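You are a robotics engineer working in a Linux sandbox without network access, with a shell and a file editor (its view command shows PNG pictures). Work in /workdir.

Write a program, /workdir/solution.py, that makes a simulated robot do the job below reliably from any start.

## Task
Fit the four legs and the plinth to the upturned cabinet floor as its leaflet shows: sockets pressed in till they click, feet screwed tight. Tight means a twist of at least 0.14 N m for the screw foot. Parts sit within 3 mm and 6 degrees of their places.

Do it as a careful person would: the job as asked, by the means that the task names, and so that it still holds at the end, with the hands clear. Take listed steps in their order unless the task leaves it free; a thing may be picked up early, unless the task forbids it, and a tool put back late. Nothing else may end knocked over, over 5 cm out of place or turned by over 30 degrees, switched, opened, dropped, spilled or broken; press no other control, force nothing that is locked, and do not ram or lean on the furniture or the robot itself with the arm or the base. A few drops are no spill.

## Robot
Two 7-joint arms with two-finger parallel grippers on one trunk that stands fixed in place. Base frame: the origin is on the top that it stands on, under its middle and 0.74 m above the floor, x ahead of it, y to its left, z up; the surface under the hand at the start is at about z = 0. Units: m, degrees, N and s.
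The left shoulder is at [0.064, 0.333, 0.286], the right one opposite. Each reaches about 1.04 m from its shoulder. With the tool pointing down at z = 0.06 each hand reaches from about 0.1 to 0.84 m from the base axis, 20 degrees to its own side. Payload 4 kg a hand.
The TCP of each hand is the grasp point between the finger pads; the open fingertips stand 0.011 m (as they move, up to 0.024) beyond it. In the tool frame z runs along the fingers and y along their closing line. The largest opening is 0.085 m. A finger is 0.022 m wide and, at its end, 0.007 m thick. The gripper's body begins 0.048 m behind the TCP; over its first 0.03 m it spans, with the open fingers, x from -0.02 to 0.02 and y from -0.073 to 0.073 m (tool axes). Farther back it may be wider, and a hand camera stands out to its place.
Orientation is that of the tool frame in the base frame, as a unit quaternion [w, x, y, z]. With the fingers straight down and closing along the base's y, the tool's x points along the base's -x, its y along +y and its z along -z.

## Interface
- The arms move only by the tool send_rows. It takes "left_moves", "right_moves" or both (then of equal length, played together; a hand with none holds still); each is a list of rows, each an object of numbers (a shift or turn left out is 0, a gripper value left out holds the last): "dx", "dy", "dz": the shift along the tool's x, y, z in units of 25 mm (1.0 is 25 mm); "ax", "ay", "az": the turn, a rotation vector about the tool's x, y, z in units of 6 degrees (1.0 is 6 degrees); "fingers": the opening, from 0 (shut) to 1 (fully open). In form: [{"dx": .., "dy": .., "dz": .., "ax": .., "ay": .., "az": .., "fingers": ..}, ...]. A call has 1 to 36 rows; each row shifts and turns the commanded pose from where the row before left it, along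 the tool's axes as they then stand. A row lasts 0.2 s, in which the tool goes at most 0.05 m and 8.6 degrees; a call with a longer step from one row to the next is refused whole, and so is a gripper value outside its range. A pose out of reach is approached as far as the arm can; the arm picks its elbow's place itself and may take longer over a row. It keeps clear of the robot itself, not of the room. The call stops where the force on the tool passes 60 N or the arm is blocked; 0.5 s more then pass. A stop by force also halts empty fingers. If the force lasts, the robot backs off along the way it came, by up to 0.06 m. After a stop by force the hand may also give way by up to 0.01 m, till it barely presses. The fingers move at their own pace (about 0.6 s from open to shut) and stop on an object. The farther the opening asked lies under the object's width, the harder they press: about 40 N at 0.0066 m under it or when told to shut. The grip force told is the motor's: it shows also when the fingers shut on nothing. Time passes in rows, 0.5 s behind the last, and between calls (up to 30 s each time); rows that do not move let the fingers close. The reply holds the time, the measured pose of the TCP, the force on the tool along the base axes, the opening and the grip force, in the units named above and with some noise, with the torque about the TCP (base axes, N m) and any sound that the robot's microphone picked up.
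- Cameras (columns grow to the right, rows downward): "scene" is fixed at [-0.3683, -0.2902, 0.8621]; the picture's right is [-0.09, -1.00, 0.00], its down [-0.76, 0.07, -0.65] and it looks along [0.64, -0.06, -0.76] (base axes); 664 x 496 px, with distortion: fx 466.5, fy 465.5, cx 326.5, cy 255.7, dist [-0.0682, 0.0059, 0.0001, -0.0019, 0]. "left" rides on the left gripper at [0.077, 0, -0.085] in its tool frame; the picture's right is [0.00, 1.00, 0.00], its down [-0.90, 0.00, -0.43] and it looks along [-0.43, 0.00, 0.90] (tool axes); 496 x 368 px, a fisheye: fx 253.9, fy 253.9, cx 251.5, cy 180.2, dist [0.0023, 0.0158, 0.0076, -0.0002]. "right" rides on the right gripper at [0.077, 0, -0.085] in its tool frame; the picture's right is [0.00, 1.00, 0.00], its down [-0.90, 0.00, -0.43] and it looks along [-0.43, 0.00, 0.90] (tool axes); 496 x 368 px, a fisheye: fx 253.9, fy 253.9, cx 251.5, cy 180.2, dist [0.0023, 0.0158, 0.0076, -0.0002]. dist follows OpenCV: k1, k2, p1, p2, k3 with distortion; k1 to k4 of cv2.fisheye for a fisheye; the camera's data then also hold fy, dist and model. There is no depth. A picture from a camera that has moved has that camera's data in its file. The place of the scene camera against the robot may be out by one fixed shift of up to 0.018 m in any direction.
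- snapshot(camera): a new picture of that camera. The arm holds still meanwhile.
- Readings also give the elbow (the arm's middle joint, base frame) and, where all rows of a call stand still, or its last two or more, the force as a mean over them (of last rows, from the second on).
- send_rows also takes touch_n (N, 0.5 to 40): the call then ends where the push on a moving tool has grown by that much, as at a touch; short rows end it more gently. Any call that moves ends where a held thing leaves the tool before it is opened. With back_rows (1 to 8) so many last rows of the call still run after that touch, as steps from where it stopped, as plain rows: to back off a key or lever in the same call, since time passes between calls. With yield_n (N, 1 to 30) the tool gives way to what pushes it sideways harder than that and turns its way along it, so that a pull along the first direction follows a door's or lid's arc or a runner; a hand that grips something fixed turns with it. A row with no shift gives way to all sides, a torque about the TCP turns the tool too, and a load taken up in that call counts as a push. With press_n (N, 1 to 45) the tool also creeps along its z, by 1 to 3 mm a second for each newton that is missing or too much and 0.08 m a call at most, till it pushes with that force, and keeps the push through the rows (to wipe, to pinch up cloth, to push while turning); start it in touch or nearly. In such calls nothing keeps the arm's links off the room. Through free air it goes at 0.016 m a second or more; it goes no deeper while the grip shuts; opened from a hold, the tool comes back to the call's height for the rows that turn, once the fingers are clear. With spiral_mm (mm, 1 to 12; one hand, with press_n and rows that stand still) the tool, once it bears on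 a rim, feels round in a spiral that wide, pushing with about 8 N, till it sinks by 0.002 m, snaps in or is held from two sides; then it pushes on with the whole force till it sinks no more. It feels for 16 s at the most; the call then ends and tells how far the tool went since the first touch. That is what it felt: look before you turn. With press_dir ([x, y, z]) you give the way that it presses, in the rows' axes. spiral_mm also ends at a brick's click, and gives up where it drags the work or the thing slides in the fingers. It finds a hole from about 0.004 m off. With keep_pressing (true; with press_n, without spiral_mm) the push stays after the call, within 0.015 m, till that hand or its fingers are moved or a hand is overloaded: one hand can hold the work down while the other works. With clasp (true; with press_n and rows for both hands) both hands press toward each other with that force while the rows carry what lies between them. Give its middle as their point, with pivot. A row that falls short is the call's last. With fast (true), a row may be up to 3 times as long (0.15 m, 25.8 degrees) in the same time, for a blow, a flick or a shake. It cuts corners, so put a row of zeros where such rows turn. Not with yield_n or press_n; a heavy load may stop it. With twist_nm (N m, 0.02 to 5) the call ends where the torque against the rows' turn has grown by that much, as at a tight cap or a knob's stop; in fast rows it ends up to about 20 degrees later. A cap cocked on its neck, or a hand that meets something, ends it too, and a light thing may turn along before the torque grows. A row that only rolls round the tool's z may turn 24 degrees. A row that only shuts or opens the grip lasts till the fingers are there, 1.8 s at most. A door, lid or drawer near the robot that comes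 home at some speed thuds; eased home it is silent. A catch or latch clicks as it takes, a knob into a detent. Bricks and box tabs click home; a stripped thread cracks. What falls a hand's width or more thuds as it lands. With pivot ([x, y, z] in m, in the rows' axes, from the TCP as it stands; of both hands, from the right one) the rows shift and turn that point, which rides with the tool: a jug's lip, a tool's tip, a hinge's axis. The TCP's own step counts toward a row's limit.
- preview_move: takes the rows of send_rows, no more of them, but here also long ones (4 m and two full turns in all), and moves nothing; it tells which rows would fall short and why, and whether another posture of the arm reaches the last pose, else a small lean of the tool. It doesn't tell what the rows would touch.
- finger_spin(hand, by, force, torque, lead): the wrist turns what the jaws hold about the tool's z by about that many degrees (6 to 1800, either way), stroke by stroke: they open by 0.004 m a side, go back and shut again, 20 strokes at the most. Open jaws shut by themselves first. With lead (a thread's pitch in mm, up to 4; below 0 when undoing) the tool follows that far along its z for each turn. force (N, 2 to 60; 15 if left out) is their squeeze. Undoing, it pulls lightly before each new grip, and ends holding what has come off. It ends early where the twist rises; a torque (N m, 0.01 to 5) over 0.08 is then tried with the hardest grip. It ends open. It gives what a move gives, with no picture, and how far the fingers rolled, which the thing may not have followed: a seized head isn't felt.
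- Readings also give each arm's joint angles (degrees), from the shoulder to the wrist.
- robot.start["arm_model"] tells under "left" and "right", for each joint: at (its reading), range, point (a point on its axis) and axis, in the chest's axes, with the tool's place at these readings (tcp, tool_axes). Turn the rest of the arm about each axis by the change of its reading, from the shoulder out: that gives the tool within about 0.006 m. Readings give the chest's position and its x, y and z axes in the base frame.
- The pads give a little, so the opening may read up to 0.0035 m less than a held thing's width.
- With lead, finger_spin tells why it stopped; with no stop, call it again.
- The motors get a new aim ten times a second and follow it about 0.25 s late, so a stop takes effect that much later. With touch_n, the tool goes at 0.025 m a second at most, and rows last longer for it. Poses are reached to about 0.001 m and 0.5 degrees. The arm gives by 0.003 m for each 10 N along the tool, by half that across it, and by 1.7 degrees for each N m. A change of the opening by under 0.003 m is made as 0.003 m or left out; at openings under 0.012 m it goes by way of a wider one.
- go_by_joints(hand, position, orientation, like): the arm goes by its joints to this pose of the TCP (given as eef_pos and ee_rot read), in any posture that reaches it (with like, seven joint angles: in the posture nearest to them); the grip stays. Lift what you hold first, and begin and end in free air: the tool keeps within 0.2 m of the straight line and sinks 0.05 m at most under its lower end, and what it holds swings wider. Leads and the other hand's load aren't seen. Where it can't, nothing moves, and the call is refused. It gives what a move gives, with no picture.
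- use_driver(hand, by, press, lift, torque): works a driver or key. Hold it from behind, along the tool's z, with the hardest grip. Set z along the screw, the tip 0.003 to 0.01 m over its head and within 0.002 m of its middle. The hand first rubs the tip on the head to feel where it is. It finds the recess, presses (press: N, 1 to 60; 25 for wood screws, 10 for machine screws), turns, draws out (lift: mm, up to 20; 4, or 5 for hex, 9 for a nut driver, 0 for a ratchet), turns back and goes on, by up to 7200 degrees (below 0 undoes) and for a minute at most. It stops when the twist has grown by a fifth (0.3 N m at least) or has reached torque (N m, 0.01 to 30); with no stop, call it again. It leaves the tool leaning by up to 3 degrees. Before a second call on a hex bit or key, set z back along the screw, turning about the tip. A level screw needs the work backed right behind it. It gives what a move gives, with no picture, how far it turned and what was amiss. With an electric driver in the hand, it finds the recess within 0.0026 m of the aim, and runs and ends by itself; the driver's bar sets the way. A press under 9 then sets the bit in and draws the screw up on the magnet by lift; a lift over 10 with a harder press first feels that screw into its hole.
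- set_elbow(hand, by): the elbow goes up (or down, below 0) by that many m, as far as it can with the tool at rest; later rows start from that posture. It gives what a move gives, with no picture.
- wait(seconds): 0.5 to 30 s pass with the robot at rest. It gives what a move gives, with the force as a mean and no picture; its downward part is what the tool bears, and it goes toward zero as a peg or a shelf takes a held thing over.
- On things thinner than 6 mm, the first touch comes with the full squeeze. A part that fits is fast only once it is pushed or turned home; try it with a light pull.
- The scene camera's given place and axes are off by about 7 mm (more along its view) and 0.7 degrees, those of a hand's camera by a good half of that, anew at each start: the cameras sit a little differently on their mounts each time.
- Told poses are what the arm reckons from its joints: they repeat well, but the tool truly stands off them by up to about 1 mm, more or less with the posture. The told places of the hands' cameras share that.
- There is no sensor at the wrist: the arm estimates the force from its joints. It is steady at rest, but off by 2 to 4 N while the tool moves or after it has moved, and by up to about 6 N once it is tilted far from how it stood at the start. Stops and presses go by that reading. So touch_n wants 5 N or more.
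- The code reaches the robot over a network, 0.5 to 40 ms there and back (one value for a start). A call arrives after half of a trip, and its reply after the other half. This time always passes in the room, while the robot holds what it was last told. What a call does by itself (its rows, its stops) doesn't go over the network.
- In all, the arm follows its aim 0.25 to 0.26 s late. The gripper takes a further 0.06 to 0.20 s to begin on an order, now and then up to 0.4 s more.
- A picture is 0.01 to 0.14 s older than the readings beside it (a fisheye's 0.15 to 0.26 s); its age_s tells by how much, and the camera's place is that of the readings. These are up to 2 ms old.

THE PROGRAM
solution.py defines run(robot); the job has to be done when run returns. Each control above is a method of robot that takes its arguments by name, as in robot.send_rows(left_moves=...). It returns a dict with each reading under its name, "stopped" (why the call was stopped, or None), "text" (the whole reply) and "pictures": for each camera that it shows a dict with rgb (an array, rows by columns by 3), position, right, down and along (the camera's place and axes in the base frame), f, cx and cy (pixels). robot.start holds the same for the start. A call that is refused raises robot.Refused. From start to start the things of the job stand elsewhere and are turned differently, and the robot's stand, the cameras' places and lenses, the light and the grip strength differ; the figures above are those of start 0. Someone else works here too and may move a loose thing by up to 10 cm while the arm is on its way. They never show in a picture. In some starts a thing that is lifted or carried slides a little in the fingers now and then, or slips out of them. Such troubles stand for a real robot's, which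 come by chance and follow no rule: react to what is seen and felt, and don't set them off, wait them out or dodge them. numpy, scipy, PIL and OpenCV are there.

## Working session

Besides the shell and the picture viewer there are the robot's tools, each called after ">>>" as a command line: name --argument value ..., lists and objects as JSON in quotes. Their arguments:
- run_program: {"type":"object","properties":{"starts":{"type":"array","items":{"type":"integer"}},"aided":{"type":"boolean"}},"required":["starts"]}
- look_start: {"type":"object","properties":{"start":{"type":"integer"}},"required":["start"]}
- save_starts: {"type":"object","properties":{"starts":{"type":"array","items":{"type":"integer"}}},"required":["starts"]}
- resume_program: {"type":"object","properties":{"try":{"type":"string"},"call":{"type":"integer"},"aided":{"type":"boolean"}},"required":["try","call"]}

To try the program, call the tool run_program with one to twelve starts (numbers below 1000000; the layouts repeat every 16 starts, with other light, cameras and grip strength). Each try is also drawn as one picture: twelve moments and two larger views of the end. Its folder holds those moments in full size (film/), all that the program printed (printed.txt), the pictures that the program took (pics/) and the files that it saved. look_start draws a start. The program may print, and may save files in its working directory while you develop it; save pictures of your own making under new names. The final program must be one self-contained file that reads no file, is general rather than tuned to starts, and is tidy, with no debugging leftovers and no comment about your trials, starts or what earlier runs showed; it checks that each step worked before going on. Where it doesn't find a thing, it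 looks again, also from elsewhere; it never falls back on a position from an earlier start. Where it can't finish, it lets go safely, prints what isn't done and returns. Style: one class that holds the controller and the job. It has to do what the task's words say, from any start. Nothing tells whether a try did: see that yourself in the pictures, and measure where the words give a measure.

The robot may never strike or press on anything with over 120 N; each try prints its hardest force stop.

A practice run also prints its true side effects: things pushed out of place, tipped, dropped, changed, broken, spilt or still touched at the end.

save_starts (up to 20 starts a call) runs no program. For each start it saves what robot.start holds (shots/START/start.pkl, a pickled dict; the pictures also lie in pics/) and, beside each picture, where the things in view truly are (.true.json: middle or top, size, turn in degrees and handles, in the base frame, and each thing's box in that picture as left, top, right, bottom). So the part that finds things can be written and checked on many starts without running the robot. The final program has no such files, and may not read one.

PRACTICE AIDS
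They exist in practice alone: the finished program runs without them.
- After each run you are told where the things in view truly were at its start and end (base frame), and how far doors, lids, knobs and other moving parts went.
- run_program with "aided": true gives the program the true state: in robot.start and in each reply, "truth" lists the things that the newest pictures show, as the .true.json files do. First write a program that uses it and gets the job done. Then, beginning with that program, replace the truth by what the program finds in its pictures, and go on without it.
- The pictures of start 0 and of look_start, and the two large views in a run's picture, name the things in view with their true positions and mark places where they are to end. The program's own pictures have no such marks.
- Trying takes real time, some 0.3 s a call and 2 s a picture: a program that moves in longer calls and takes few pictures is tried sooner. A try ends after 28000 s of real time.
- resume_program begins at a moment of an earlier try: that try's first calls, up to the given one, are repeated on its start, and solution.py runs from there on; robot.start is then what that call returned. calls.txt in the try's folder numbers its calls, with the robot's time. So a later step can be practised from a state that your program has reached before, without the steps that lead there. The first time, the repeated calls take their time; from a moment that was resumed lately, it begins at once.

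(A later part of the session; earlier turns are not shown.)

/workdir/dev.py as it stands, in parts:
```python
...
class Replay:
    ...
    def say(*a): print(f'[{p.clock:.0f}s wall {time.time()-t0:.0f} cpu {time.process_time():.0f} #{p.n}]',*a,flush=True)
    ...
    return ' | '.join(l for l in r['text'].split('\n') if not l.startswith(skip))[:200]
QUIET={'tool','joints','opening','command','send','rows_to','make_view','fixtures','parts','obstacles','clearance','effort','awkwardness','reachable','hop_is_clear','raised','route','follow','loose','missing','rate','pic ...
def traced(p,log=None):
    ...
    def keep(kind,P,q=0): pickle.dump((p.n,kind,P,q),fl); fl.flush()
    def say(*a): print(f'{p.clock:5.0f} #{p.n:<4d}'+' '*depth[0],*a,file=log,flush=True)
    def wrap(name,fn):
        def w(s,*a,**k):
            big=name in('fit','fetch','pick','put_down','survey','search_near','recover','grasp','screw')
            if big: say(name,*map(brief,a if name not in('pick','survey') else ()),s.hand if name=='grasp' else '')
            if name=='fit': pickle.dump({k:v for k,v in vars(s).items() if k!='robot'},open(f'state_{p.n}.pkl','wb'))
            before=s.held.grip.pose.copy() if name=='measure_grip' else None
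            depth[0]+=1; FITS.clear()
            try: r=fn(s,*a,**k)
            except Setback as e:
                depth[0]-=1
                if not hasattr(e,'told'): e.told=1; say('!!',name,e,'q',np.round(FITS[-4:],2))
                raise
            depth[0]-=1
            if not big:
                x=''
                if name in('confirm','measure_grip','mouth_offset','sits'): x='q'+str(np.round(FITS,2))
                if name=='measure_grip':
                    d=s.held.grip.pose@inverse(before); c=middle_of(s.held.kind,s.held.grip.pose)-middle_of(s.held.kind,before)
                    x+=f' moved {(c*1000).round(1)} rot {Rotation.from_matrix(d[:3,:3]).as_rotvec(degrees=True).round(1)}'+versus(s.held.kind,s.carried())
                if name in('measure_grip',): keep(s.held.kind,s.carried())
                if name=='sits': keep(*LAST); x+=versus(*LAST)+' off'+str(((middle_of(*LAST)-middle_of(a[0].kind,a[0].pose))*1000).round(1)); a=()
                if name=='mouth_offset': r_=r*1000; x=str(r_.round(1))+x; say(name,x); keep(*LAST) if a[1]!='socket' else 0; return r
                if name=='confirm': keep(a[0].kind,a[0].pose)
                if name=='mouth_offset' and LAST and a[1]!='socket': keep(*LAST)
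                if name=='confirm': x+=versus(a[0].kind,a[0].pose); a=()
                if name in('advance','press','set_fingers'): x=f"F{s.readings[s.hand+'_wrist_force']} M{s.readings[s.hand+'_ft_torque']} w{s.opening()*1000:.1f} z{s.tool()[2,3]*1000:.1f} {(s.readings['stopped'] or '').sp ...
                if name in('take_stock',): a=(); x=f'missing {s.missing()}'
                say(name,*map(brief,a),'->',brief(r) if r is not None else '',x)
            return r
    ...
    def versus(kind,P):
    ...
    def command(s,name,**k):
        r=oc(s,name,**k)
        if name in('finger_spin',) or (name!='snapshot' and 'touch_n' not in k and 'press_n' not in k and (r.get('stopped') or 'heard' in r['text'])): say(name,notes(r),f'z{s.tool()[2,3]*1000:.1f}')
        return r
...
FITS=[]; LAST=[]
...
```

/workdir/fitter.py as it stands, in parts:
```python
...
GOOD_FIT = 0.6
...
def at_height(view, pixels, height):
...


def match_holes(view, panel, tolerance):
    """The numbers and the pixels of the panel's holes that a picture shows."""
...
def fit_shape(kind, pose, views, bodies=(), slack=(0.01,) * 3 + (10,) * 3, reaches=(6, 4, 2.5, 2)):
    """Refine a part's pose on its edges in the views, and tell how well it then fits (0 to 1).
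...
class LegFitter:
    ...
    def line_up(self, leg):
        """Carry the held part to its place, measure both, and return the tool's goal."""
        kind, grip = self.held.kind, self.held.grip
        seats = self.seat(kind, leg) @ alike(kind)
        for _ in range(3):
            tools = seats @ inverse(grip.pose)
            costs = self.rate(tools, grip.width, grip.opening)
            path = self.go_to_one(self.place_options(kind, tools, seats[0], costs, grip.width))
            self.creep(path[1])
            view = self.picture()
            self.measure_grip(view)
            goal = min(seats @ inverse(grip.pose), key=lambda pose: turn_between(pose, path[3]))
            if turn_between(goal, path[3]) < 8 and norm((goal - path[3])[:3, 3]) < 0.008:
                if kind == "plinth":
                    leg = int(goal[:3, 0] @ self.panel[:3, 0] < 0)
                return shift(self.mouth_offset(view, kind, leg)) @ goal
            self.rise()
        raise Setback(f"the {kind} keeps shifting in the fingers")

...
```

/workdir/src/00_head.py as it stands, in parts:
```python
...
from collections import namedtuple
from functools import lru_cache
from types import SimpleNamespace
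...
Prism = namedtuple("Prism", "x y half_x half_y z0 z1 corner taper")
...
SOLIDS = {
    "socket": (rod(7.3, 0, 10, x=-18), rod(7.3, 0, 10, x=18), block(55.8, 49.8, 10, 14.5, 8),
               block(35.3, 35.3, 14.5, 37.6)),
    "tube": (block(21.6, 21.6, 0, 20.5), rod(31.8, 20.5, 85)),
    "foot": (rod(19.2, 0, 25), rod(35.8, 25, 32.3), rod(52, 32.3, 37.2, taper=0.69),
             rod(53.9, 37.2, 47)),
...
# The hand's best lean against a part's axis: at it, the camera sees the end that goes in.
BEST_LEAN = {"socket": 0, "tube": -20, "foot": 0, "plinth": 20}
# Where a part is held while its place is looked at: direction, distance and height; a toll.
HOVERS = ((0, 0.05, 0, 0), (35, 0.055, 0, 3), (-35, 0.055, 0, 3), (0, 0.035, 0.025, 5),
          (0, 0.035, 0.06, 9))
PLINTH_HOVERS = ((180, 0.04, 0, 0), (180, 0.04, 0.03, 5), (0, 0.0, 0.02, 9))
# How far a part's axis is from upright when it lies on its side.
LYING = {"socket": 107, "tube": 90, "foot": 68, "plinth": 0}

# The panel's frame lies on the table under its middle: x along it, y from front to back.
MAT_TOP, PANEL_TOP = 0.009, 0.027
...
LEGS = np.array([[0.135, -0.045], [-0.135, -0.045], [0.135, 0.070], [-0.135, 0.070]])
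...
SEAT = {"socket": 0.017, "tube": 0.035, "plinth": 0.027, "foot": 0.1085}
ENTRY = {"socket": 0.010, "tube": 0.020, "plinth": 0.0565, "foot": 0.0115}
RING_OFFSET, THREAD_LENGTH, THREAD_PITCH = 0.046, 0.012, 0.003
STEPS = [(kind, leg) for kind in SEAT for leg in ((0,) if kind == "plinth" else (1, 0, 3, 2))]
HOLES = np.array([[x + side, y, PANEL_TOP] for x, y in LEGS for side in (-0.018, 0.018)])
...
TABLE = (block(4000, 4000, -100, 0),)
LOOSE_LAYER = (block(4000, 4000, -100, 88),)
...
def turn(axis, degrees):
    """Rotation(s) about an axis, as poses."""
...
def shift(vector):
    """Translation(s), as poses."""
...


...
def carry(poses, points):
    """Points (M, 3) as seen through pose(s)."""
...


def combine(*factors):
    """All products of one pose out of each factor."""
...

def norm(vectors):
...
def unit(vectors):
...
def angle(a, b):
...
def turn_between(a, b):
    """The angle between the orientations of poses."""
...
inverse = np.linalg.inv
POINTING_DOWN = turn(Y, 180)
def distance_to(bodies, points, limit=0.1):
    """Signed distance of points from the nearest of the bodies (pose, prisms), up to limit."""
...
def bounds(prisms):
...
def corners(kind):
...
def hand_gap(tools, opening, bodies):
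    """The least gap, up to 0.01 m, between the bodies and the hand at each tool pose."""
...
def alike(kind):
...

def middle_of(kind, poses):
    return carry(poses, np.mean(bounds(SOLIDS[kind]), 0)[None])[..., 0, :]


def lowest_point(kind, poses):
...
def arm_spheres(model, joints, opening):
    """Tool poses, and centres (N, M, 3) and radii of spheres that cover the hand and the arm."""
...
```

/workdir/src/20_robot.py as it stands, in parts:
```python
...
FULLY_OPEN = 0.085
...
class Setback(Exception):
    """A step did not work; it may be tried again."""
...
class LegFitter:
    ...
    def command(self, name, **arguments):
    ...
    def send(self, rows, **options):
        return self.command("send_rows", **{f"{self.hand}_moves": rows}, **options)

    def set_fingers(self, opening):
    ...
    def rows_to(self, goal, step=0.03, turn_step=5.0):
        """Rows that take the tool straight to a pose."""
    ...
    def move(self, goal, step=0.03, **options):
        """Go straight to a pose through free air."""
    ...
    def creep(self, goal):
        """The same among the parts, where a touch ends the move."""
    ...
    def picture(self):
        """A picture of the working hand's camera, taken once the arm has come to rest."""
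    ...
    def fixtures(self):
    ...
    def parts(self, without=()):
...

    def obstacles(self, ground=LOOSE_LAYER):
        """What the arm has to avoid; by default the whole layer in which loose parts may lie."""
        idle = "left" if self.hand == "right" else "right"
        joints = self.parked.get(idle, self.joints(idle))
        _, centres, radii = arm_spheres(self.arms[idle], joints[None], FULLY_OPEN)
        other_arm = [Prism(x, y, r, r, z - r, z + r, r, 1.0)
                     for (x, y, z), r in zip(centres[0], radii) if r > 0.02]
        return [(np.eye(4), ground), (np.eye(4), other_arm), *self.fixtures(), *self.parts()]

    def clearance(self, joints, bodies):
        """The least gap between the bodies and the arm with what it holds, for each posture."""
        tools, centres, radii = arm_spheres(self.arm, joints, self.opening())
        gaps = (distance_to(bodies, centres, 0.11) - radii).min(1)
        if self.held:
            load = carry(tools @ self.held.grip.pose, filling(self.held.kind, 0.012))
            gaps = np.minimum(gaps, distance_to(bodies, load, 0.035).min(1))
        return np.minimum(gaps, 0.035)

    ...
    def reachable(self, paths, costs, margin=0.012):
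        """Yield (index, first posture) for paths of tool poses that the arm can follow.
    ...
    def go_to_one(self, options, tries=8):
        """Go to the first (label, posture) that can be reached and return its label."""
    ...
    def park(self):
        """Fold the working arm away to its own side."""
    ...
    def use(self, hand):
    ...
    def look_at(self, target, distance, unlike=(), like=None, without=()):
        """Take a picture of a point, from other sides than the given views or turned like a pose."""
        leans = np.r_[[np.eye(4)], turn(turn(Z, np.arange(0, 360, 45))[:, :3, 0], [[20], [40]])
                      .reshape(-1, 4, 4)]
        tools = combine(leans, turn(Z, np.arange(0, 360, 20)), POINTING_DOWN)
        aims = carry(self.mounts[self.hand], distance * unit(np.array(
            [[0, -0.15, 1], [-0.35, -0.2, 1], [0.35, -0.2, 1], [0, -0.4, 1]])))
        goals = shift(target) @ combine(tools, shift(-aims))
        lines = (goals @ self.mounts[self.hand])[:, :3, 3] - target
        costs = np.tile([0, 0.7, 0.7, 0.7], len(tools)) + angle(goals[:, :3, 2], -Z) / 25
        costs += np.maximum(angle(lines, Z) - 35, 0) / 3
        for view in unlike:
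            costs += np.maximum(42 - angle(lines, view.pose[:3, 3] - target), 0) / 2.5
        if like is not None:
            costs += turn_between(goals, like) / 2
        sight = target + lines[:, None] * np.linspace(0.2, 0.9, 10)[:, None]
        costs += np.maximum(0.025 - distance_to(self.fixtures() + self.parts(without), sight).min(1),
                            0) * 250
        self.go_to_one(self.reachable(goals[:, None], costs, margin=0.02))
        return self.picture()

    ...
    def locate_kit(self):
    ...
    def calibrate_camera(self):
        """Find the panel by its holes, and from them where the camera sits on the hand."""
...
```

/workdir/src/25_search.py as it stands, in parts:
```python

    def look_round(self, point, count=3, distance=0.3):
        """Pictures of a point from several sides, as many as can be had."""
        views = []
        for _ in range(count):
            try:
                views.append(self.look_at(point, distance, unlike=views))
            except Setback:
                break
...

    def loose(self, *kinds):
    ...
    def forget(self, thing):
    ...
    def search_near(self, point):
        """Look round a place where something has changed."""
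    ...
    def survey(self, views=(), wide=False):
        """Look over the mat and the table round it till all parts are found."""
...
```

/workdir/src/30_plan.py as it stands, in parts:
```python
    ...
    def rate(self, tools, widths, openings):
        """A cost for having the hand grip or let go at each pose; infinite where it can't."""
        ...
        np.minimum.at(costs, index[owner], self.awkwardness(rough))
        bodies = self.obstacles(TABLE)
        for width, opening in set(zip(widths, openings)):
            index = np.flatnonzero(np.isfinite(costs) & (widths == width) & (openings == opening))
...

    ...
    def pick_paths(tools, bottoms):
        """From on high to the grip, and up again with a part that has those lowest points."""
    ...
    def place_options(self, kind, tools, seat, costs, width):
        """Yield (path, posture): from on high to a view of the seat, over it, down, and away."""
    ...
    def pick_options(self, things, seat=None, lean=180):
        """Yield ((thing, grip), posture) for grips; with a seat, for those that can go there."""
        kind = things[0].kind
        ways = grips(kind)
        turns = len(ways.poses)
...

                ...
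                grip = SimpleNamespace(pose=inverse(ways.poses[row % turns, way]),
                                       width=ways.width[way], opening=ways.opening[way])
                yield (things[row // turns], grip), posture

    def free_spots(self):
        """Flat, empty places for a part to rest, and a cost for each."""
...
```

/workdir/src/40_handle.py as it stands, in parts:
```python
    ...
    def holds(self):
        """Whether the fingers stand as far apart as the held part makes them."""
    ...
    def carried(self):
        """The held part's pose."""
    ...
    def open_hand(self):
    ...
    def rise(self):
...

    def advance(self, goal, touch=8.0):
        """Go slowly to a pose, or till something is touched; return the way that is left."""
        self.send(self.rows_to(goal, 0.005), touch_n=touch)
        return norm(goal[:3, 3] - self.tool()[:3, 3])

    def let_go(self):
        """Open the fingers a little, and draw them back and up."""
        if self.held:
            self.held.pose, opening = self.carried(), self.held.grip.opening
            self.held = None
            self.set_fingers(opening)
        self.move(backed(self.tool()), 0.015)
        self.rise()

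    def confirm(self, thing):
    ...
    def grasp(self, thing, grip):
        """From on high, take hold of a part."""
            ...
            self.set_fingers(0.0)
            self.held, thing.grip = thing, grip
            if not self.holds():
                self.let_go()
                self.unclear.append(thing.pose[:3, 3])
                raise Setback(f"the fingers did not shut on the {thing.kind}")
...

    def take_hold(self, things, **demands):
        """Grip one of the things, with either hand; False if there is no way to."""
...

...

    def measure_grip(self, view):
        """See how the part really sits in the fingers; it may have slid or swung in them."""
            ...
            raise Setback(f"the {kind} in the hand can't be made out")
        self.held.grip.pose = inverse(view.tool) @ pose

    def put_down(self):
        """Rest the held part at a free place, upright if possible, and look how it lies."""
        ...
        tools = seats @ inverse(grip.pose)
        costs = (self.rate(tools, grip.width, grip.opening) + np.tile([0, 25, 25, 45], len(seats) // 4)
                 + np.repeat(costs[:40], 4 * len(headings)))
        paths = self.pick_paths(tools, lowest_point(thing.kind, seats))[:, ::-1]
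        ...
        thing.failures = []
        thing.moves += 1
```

```bash
cd /workdir && python3 - <<'E'
def sub(path,old,new,count=1):
    s=open(path).read(); assert old in s,(path,old); open(path,'w').write(s.replace(old,new,count))
sub('src/00_head.py','''PLINTH_HOVERS = ((180, 0.04, 0, 0), (180, 0.04, 0.03, 5), (0, 0.0, 0.02, 9))
''','''PLINTH_HOVERS = ((0, 0.0, 0.0, 0), (0, 0.0, 0.02, 5))
''')
sub('src/00_head.py','"plinth": 20}\n# Where','"plinth": 0}\n# Where')
sub('src/00_head.py','''RING_OFFSET, THREAD_LENGTH, THREAD_PITCH = 0.046, 0.012, 0.003
''','''THREAD_LENGTH, THREAD_PITCH = 0.012, 0.003
# The middles of the lower ends of the plinth's rings, and how far it is tipped to put them on.
RINGS = np.array([[0.135, 0.046, 0.0365], [-0.135, 0.046, 0.0365]])
RING_RADIUS, RING_TIP = 0.01665, 20
''')
sub('src/00_head.py','''def middle_of(''','''def tipped(degrees):
    """The plinth's turn about the lower edge of its rings' holes that lies away from the board."""
    edge = RINGS.mean(0) + RING_RADIUS * Y
    return shift(edge) @ turn(X, -degrees) @ shift(-edge)


def top_of(kind, pose):
    return carry(pose, bounds(SOLIDS[kind])[1][None] * Z)[0]


def middle_of(''')
sub('src/30_plan.py','''        bodies = self.obstacles(TABLE)
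        gaps = np.minimum(hand_gap(moves''','''        if kind == "plinth":
            moves = moves @ seat @ tipped(RING_TIP) @ inverse(seat)
        bodies = self.obstacles(TABLE)
        gaps = np.minimum(hand_gap(moves''')
sub('src/30_plan.py','''    def free_spots(''','''    def rough_options(self, thing):
        """The same for any pinch about a part's middle, which will do to move it elsewhere."""
        tools = combine(shift(middle_of(thing.kind, thing.pose)), turn(Z, np.arange(0, 360, 15)),
                        POINTING_DOWN, turn(Y, np.arange(-60, 61, 15)),
                        shift(np.outer([0.006, 0.014, 0.022], -Z)))
        across = carry(inverse(tools) @ thing.pose, corners(thing.kind))[..., 1]
        tools = tools @ shift(np.outer(across.min(1) + across.max(1), Y / 2))
        costs = self.rate(tools, FULLY_OPEN - 0.008, FULLY_OPEN) + np.tile([0, 4, 12], len(tools) // 3)
        costs[hand_gap(tools, 0.025, [(np.eye(4), TABLE), *self.fixtures()]) < 0.001] = np.inf
        for tool in thing.failures:
            costs += np.maximum(30 - turn_between(tools, tool), 0)
        paths = self.pick_paths(tools, lowest_point(thing.kind, thing.pose))
        for index, posture in self.reachable(paths, costs + 100 * np.ptp(across, axis=1)):
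            yield (thing, SimpleNamespace(pose=inverse(tools[index]) @ thing.pose, width=None,
                                          opening=FULLY_OPEN, rough=True)), posture

    def free_spots(''')
sub('src/30_plan.py','''opening=ways.opening[way])
''','''opening=ways.opening[way],
                                       rough=False)
''')
sub('src/20_robot.py','''        return self.command("send_rows", **{f"{self.hand}_moves": rows}, **options)
''','''        reply = self.command("send_rows", **{f"{self.hand}_moves": rows}, **options)
        if self.held and not self.holds():
            raise Setback(f"the {self.held.kind} is not between the fingers")
        return reply
''')
s=open('src/20_robot.py').read()
old=s[s.index("    def obstacles(self"):s.index("    def clearance(")]
new='''    def other_hand(self):
        return "left" if self.hand == "right" else "right"

    def other_arm(self):
        """The arm that isn't working, as a body."""
        idle = self.other_hand()
        joints = self.parked.get(idle, self.joints(idle))
        _, centres, radii = arm_spheres(self.arms[idle], joints[None], self.opening(idle))
        return np.eye(4), [Prism(x, y, r, r, z - r, z + r, r, 1.0)
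                           for (x, y, z), r in zip(centres[0], radii) if r > 0.01]

    def obstacles(self, ground=LOOSE_LAYER):
        """What the arm has to avoid; by default the whole layer in which loose parts may lie."""
        return [(np.eye(4), ground), self.other_arm(), *self.fixtures(), *self.parts()]

'''
s=s.replace(old,new)
s=s.replace('''        costs += np.maximum(0.025 - distance_to(self.fixtures() + self.parts(without), sight).min(1),
                            0) * 250
''','''        hiders = [self.other_arm(), *self.fixtures(), *self.parts(without)]
        costs += np.maximum(0.025 - distance_to(hiders, sight).min(1), 0) * 250
''')
open('src/20_robot.py','w').write(s)
sub('src/25_search.py','''    def look_round(self, point, count=3, distance=0.3):''','''    def look_round(self, point, count=3, distance=0.3, without=()):''')
sub('src/25_search.py','distance, unlike=views))','distance, unlike=views, without=without))')

s=open('src/40_handle.py').read()
old=s[s.index("    def advance(self"):s.index("    def let_go(")]
new='''    def advance(self, goal, touch=8.0):
        """Go slowly to a pose, or till something is touched; return the way that is left.

        The force reading jumps now and then, so a touch counts once it is felt a second time.
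        """
        left = np.inf
        for _ in range(4):
            stopped = self.send(self.rows_to(goal, 0.005), touch_n=touch)["stopped"]
            before, left = left, norm(goal[:3, 3] - self.tool()[:3, 3])
            if not stopped or left < 0.002 or before - left < 0.002:
                break
        return left

'''
s=s.replace(old,new)
s=s.replace('''            self.held, thing.grip = thing, grip
''','''            self.held, thing.grip = thing, grip
            if grip.rough:
                grip.width = max(self.opening(), 0.012)
''')
old=s[s.index("    def take_hold(self"):s.index("    def measure_grip(")]
new='''    def take_hold(self, plan):
        """Grip a part as the plan offers, with either hand; False if it offers no way to."""
        for hand in ("right", "left"):
            working, self.hand = self.hand, hand
            options = plan()
            first = next(options, None)
            self.hand = working
            if first:
                self.use(hand)
                self.open_hand()
                self.grasp(*self.go_to_one(itertools.chain([first], options)))
                return True
        return False

    def lift(self):
        self.move(shift(0.025 * Z) @ self.tool(), 0.008)
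        self.rise()

'''
s=s.replace(old,new)
s=s.replace('''        costs = (self.rate(tools, grip.width, grip.opening) + np.tile([0, 25, 25, 45], len(seats) // 4)
''','''        tolls = [np.inf] * 3 + [0] if grip.rough else [0, 25, 25, 45]
        costs = (self.rate(tools, grip.width, grip.opening) + np.tile(tolls, len(seats) // 4)
''')
s=s.replace('''        thing.moves += 1
''','''        thing.moves += 1
        if grip.rough:
            self.unclear.append(thing.pose[:3, 3])
''')
s=s.replace('''        self.held.grip.pose = inverse(view.tool) @ pose
''','''        return inverse(view.tool) @ pose
''')
open('src/40_handle.py','w').write(s)
sub('src/30_plan.py','''        kind = things[0].kind
''','''        if not things:
            return
        kind = things[0].kind
''')
E
cat > src/50_job.py <<'E'

    # ---- fitting parts

    def seat(self, kind, leg):
        """The pose of a part that has just been put in."""
        x, y = (0.0, LEGS[0, 1] - RINGS[0, 1]) if kind == "plinth" else LEGS[leg]
        return self.panel @ shift([x, y, SEAT[kind]])

    def fitted(self, kind, leg):
        return next((thing for thing in self.things if (thing.kind, thing.leg) == (kind, leg)), None)

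    def mouth_offset(self, view, kind, leg):
        """How far the holes, socket or tube that take a part stand off their place in a picture."""
        if kind == "socket":
            numbers, pixels = match_holes(view, self.panel, 0.004)
            offsets = (at_height(view, pixels, self.panel[2, 3] + PANEL_TOP)
                       - carry(self.panel, HOLES[numbers]))[numbers // 2 == leg]
            return offsets.sum(0) / max(len(offsets), 1)
        below = self.fitted("socket" if kind == "tube" else "tube", leg)
        lean = 0.1 if below.kind == "socket" else 1.0
        pose, quality = fit_shape(below.kind, below.pose, [view],
                                  self.parts([below]) + [(self.carried(), SOLIDS[kind])],
                                  (0.002, 0.002, 1e-4, lean, lean, 0.1), (8, 5, 3, 2))
        offset = top_of(below.kind, pose) - top_of(below.kind, below.pose)
        return offset * [1, 1, 0] * (quality > GOOD_FIT - 0.2)

    def line_up(self, leg):
        """Carry the held part near to its place and measure the grip; return goal and picture."""
        kind, grip = self.held.kind, self.held.grip
        seats = self.seat(kind, leg) @ alike(kind)
        for _ in range(3):
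            tools = seats @ inverse(grip.pose)
            costs = self.rate(tools, grip.width, grip.opening)
            path = self.go_to_one(self.place_options(kind, tools, seats[0], costs, grip.width))
            self.creep(path[1])
            view = self.picture()
            grip.pose = self.measure_grip(view)
            goal = min(seats @ inverse(grip.pose), key=lambda pose: turn_between(pose, path[3]))
            if turn_between(goal, path[3]) < 8 and norm((goal - path[3])[:3, 3]) < 0.008:
                return goal, view
            self.rise()
        raise Setback(f"the {kind} keeps shifting in the fingers")

    def press(self, force, seconds=1.0, **options):
        """Push straight down with the hand; tell whether something clicked."""
        down = (-self.tool()[2, :3]).tolist()
        return "snap" in self.send([{"dz": 0.0}] * round(seconds / 0.2), press_n=force,
                                   press_dir=down, **options)["text"]

    def plug_in(self, leg):
        """Put the held socket, tube or foot into what takes it."""
        thing, kind = self.held, self.held.kind
        goal, view = self.line_up(leg)
        goal = shift(self.mouth_offset(view, kind, leg)) @ goal
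        for gap in (0.015, 0.008, 0.003):
            self.creep(shift((ENTRY[kind] + gap) * Z) @ goal)
        self.advance(shift(-0.001 * Z) @ goal)
        clicked = kind == "socket" and self.press(PUSH[kind], 2.0)
        if self.tool()[2, 3] - goal[2, 3] > ENTRY[kind] / 2:
            clicked = self.press(PUSH[kind], spiral_mm=4)
        if self.tool()[2, 3] - goal[2, 3] > ENTRY[kind] / 2:
            raise Setback(f"the {kind} did not go in")
        thing.home = clicked if kind == "socket" else kind == "tube"

    def watch_plinth(self):
        """The held plinth's pose against the front tubes, as the other hand's camera sees it."""
        plinth, holder, parked = self.held, self.hand, dict(self.parked)
        tubes = [self.fitted("tube", leg) for leg in (0, 1)]
        plinth.pose, self.parked[holder] = self.carried(), self.joints()
        self.held, self.hand = None, self.other_hand()
        try:
            views = [view for tube in tubes for view in self.look_round(
                top_of("tube", tube.pose), 2, 0.2, without=[plinth, tube])]
            hiders = [self.other_arm(), *self.parts([plinth])]
            self.park()
        finally:
            self.held, self.hand, self.parked = plinth, holder, parked
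        pose, quality = fit_shape("plinth", plinth.pose, views, hiders, (0.005,) * 3 + (3,) * 3,
                                  (9, 6, 4, 2.5, 2))
        if quality < GOOD_FIT - 0.2:
            raise Setback("the plinth in the hand can't be made out")
        rings = carry(pose, RINGS)
        for ring, tube in zip(rings, tubes):
            seen, quality = fit_shape("tube", tube.pose, views, [hiders[0], (pose, SOLIDS["plinth"]),
                                                                 *self.parts([tube])],
                                      (0.002,) * 3 + (1, 1, 0.1))
            if quality > GOOD_FIT - 0.2:
                ring -= top_of("tube", seen) - top_of("tube", tube.pose)
        twist = turn(np.cross(pose[:3, 0], unit(rings[0] - rings[1])), np.degrees(1.0))
        return shift(rings.mean(0)) @ twist @ shift(-carry(pose, RINGS).mean(0)) @ pose

    def slip_on(self):
        """Put the held plinth's rings over the front tubes.

        They come down tipped and behind their places, are drawn forward against the tubes, which
        give a little and so centre in them, and are then levelled.
        """
        grip, seat = self.held.grip, self.seat("plinth", 0)

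        def tool_for(tip, back, depth):
            return (seat @ shift([0, back, ENTRY["plinth"] - depth]) @ tipped(tip)
                    @ inverse(grip.pose))

        self.line_up(0)
        self.creep(tool_for(RING_TIP, 0.0023, -0.013))
        before = self.measure_grip(self.picture())
        grip.pose = inverse(self.tool()) @ self.watch_plinth()
        for tip, back, depth in ((1, 0.0023, -0.004), (1, 0.0023, 0.003), (1, -0.0017, 0.003),
                                 (0.5, -0.0017, 0.003), (0, -0.0017, 0.0035), (0, -0.001, 0.009)):
            self.creep(tool_for(tip * RING_TIP, back, depth))
        if angle(self.measure_grip(self.picture())[:3, 0], before[:3, 0]) > 1.8:
            raise Setback("a ring has stayed on top of its tube")
        self.advance(tool_for(0, 0, 0.02))
        self.advance(tool_for(0, 0, ENTRY["plinth"] + 0.001))
        self.held.home = True

    def fasten(self, thing):
        """Take hold of a part that stands at its place, and press or screw it home."""
        kind = thing.kind
        if not self.take_hold(lambda: self.pick_options([thing], lean=0 if kind == "foot" else 30)):
            raise Setback(f"there is no way to get at the {kind}")
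        if kind == "foot":
            self.held = None
            thing.home = any("rose" in self.command(
                "finger_spin", hand=self.hand, by=1800, force=20, torque=TWIST,
                lead=THREAD_PITCH * 1000)["text"] for _ in range(4))
            self.set_fingers(thing.grip.opening)
        else:
            if not self.press(PUSH[kind], 3.0) and kind == "socket":
                self.send(self.rows_to(shift(-0.003 * Z) @ self.tool(), 0.001))
            thing.home = True
        self.let_go()
        thing.pose = self.seat(kind, thing.leg) @ shift(-THREAD_LENGTH * (kind == "foot") * Z)

    def inspect(self, thing, views):
        """Check that a part sits where it was put; if not, it counts as loose again."""
        kind, centre = thing.kind, middle_of(thing.kind, thing.pose)
        for again in (True, False):
            pose, quality = fit_shape(kind, thing.pose, views, self.fixtures() + self.parts([thing]),
                                      (0.003,) * 3 + (3,) * 3)
            off = middle_of(kind, pose) - centre
            if (quality > GOOD_FIT - 0.1 and norm(off[:2]) < 0.004 and abs(off[2]) < 0.002
                    and angle(pose[:3, 2], Z) < 4):
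                return
            if again:
                self.open_hand()
                views = self.look_round(centre, 3, 0.22, without=[thing])
        thing.leg, thing.home = None, False
        self.unclear.append(centre)
        raise Setback(f"the {kind} does not sit as it should")

    # ---- the job

    def clear_up(self, kind, leg):
        """Look where things have changed; a part that stands in the given place stays there."""
        while self.unclear:
            self.use("right")
            self.search_near(self.unclear.pop())
        for thing in self.loose(kind):
            off = middle_of(kind, thing.pose) - middle_of(kind, self.seat(kind, leg))
            if (norm(off[:2]) < 0.005 and off[2] < 0.75 * ENTRY[kind]
                    and angle(thing.pose[:3, 2], Z) < 8 and not self.fitted(kind, leg)):
                thing.leg = leg

    def fetch(self, kind, leg):
        """Lift a part so that it can be fitted, moving it or others to a better place if need be."""
        while True:
            if not self.loose(kind):
                self.use("right")
                self.survey(wide=True)
            wanted = self.loose(kind)
            if not wanted:
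                raise Setback(f"no {kind} is to be found")
            if self.take_hold(partial(self.pick_options, wanted, self.seat(kind, leg))):
                return self.lift()
            movable = [thing for thing in wanted if thing.moves < 4]
            blockers = [other for other in self.loose("socket", "tube", "foot")
                        if other.kind != kind and other.moves < 2 and distance_to(
                            [(thing.pose, SOLIDS[kind]) for thing in wanted],
                            middle_of(other.kind, other.pose)) < 0.09]
            plans = [partial(self.pick_options, movable),
                     *(partial(self.pick_options, [other]) for other in blockers),
                     *(partial(self.rough_options, thing) for thing in movable + blockers)]
            if not any(map(self.take_hold, plans)):
                raise Setback(f"there is no way to take hold of a {kind}")
            self.lift()
            self.put_down()
            self.clear_up(kind, leg)

    def recover(self):
        """Get back to free air after a setback, and take note of a part that has been lost."""
        for _ in range(3):
            if self.held and not self.holds():
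                self.unclear.append(self.carried()[:3, 3])
                self.forget(self.held)
                self.held = None
            with suppress(Setback):
                return self.rise()

    def fit(self, kind, leg):
        """Do one step of the leaflet, trying again after setbacks."""
        for attempt in range(10):
            try:
                if self.held and (attempt % 3 == 0 or self.held.kind != kind or self.held.grip.rough):
                    self.put_down()
                if not self.held:
                    self.clear_up(kind, leg)
                thing = self.fitted(kind, leg)
                if thing is None:
                    if not self.held:
                        self.fetch(kind, leg)
                    thing = self.held
                    if kind == "plinth":
                        self.slip_on()
                    else:
                        self.plug_in(leg)
                    self.let_go()
                    thing.leg, thing.pose, thing.failures = leg, self.seat(kind, leg), []
                    self.inspect(thing, [self.picture()])
                if not thing.home:
                    self.fasten(thing)
                    self.inspect(thing, [self.picture()])
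                if thing.home:
                    return
            except Setback as setback:
                print(f"Trying again with the {kind}, as {setback}")
                self.recover()
        raise Setback(f"a {kind} could not be fitted")

    def prepare(self):
        self.locate_kit()
        self.hand = "right"
        self.use("left")
        self.calibrate_camera()
        self.use("right")
        self.survey(self.calibrate_camera())

    def run(self):
        try:
            self.prepare()
            for kind, leg in STEPS:
                self.fit(kind, leg)
        except Setback as setback:
            print(f"Giving up, as {setback}")
        with suppress(Setback):
            self.park()
E
python3 - <<'E'
def sub(path,old,new,count=1):
    s=open(path).read(); assert old in s,(path,old); open(path,'w').write(s.replace(old,new,count))
sub('/workdir/src/00_head.py','from functools import lru_cache','from contextlib import suppress\nfrom functools import lru_cache, partial')
sub('/workdir/src/00_head.py','''THREAD_LENGTH, THREAD_PITCH = 0.012, 0.003
''','''# The push (N) that takes a part home, and the twist (N m) to which a foot is tightened.
PUSH, TWIST = {"socket": 45.0, "tube": 15.0, "plinth": 10.0, "foot": 12.0}, 0.25
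THREAD_LENGTH, THREAD_PITCH = 0.012, 0.003
''')
s=open('/workdir/dev.py').read()
s=s.replace("'locate_kit','park'}","'locate_kit','park','other_arm','other_hand','rough_options','lift','plug_in','slip_on','clear_up'}").replace("'grasp','screw')","'grasp','fasten')").replace("'sits'","'inspect'")
s=s.replace("""d=s.held.grip.pose@inverse(before); c=middle_of(s.held.kind,s.held.grip.pose)-middle_of(s.held.kind,before)""","""d=r@inverse(before); c=middle_of(s.held.kind,r)-middle_of(s.held.kind,before)""")
s=s.replace("+versus(s.held.kind,s.carried())","+versus(s.held.kind,s.tool()@r)").replace("if name in('measure_grip',): keep(s.held.kind,s.carried())","""if name=='measure_grip': keep(s.held.kind,s.tool()@r); say(name,x); return r
                if name=='watch_plinth':
                    keep('plinth',r); say(name,'q',np.round(FITS,2),'rings vs own',((carry(r,RINGS)-carry(s.carried(),RINGS))@s.panel[:3,:3]*1000).round(1).tolist(),versus('plinth',r)); return r""")
s=s.replace("(s.readings['stopped'] or '').split(': ')[-1][:45]","(s.readings['stopped'] or '').split(': ')[-1][:16]")
s=s.replace("if name in('finger_spin',) or (name!='snapshot' and 'touch_n' not in k and 'press_n' not in k and (r.get('stopped') or 'heard' in r['text'])):","if name in('finger_spin',) or 'spiral_mm' in k or (name!='snapshot' and (('touch_n' not in k and r.get('stopped')) or ('heard' in r['text'] and 'snap' not in r['text']))):")
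open('/workdir/dev.py','w').write(s)
E
python3 build.py; grep -n "fit plinth" runs/014_start*/trace.txt; sed -n 1,12p runs/014_start1/calls.txt | head -3
```

```text
runs/014_start1/trace.txt:77:  467 #295  fit plinth 0 
runs/014_start2/trace.txt:73:  449 #277  fit plinth 0 
runs/014_start3/trace.txt:83:  530 #319  fit plinth 0 
runs/014_start4/trace.txt:73:  453 #281  fit plinth 0 
runs/014_start5/trace.txt:79:  502 #309  fit plinth 0 
runs/014_start7/trace.txt:95:  576 #344  fit plinth 0 
1 0.8 s send_rows
2 1.7 s send_rows
3 4.5 s go_by_joints
```

```bash
cd /workdir && ls && wc -l src/*.py && cat solution.py
```

```text
__pycache__
all3.sh
build.py
calib0.py
calib1.py
cam0.py
dev.py
ds.py
fitter.py
fp.py
kin0.py
lib0.py
m2.py
meas.py
mont.py
p1.py
p2.py
pics
rep.py
rp.py
runs
see.py
shots
solution.py
src
start0
t1.py
t10.py
t11.py
t12.py
t13.py
t14.py
t2.py
t3.py
t4.py
t5.py
t6.py
t7.py
t8.py
t9.py
tab.py
tr.sh
v
  397 src/00_head.py
  201 src/10_vision.py
  347 src/15_parts.py
  346 src/20_robot.py
   83 src/25_search.py
  115 src/30_plan.py
  136 src/40_handle.py
  246 src/50_job.py
    3 src/90_tail.py
 1874 total
import os,sys
os.environ['OMP_NUM_THREADS']='1'
sys.path.insert(0,'/workdir')
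import dev,fitter
def run(robot): dev.job_run(robot)
```

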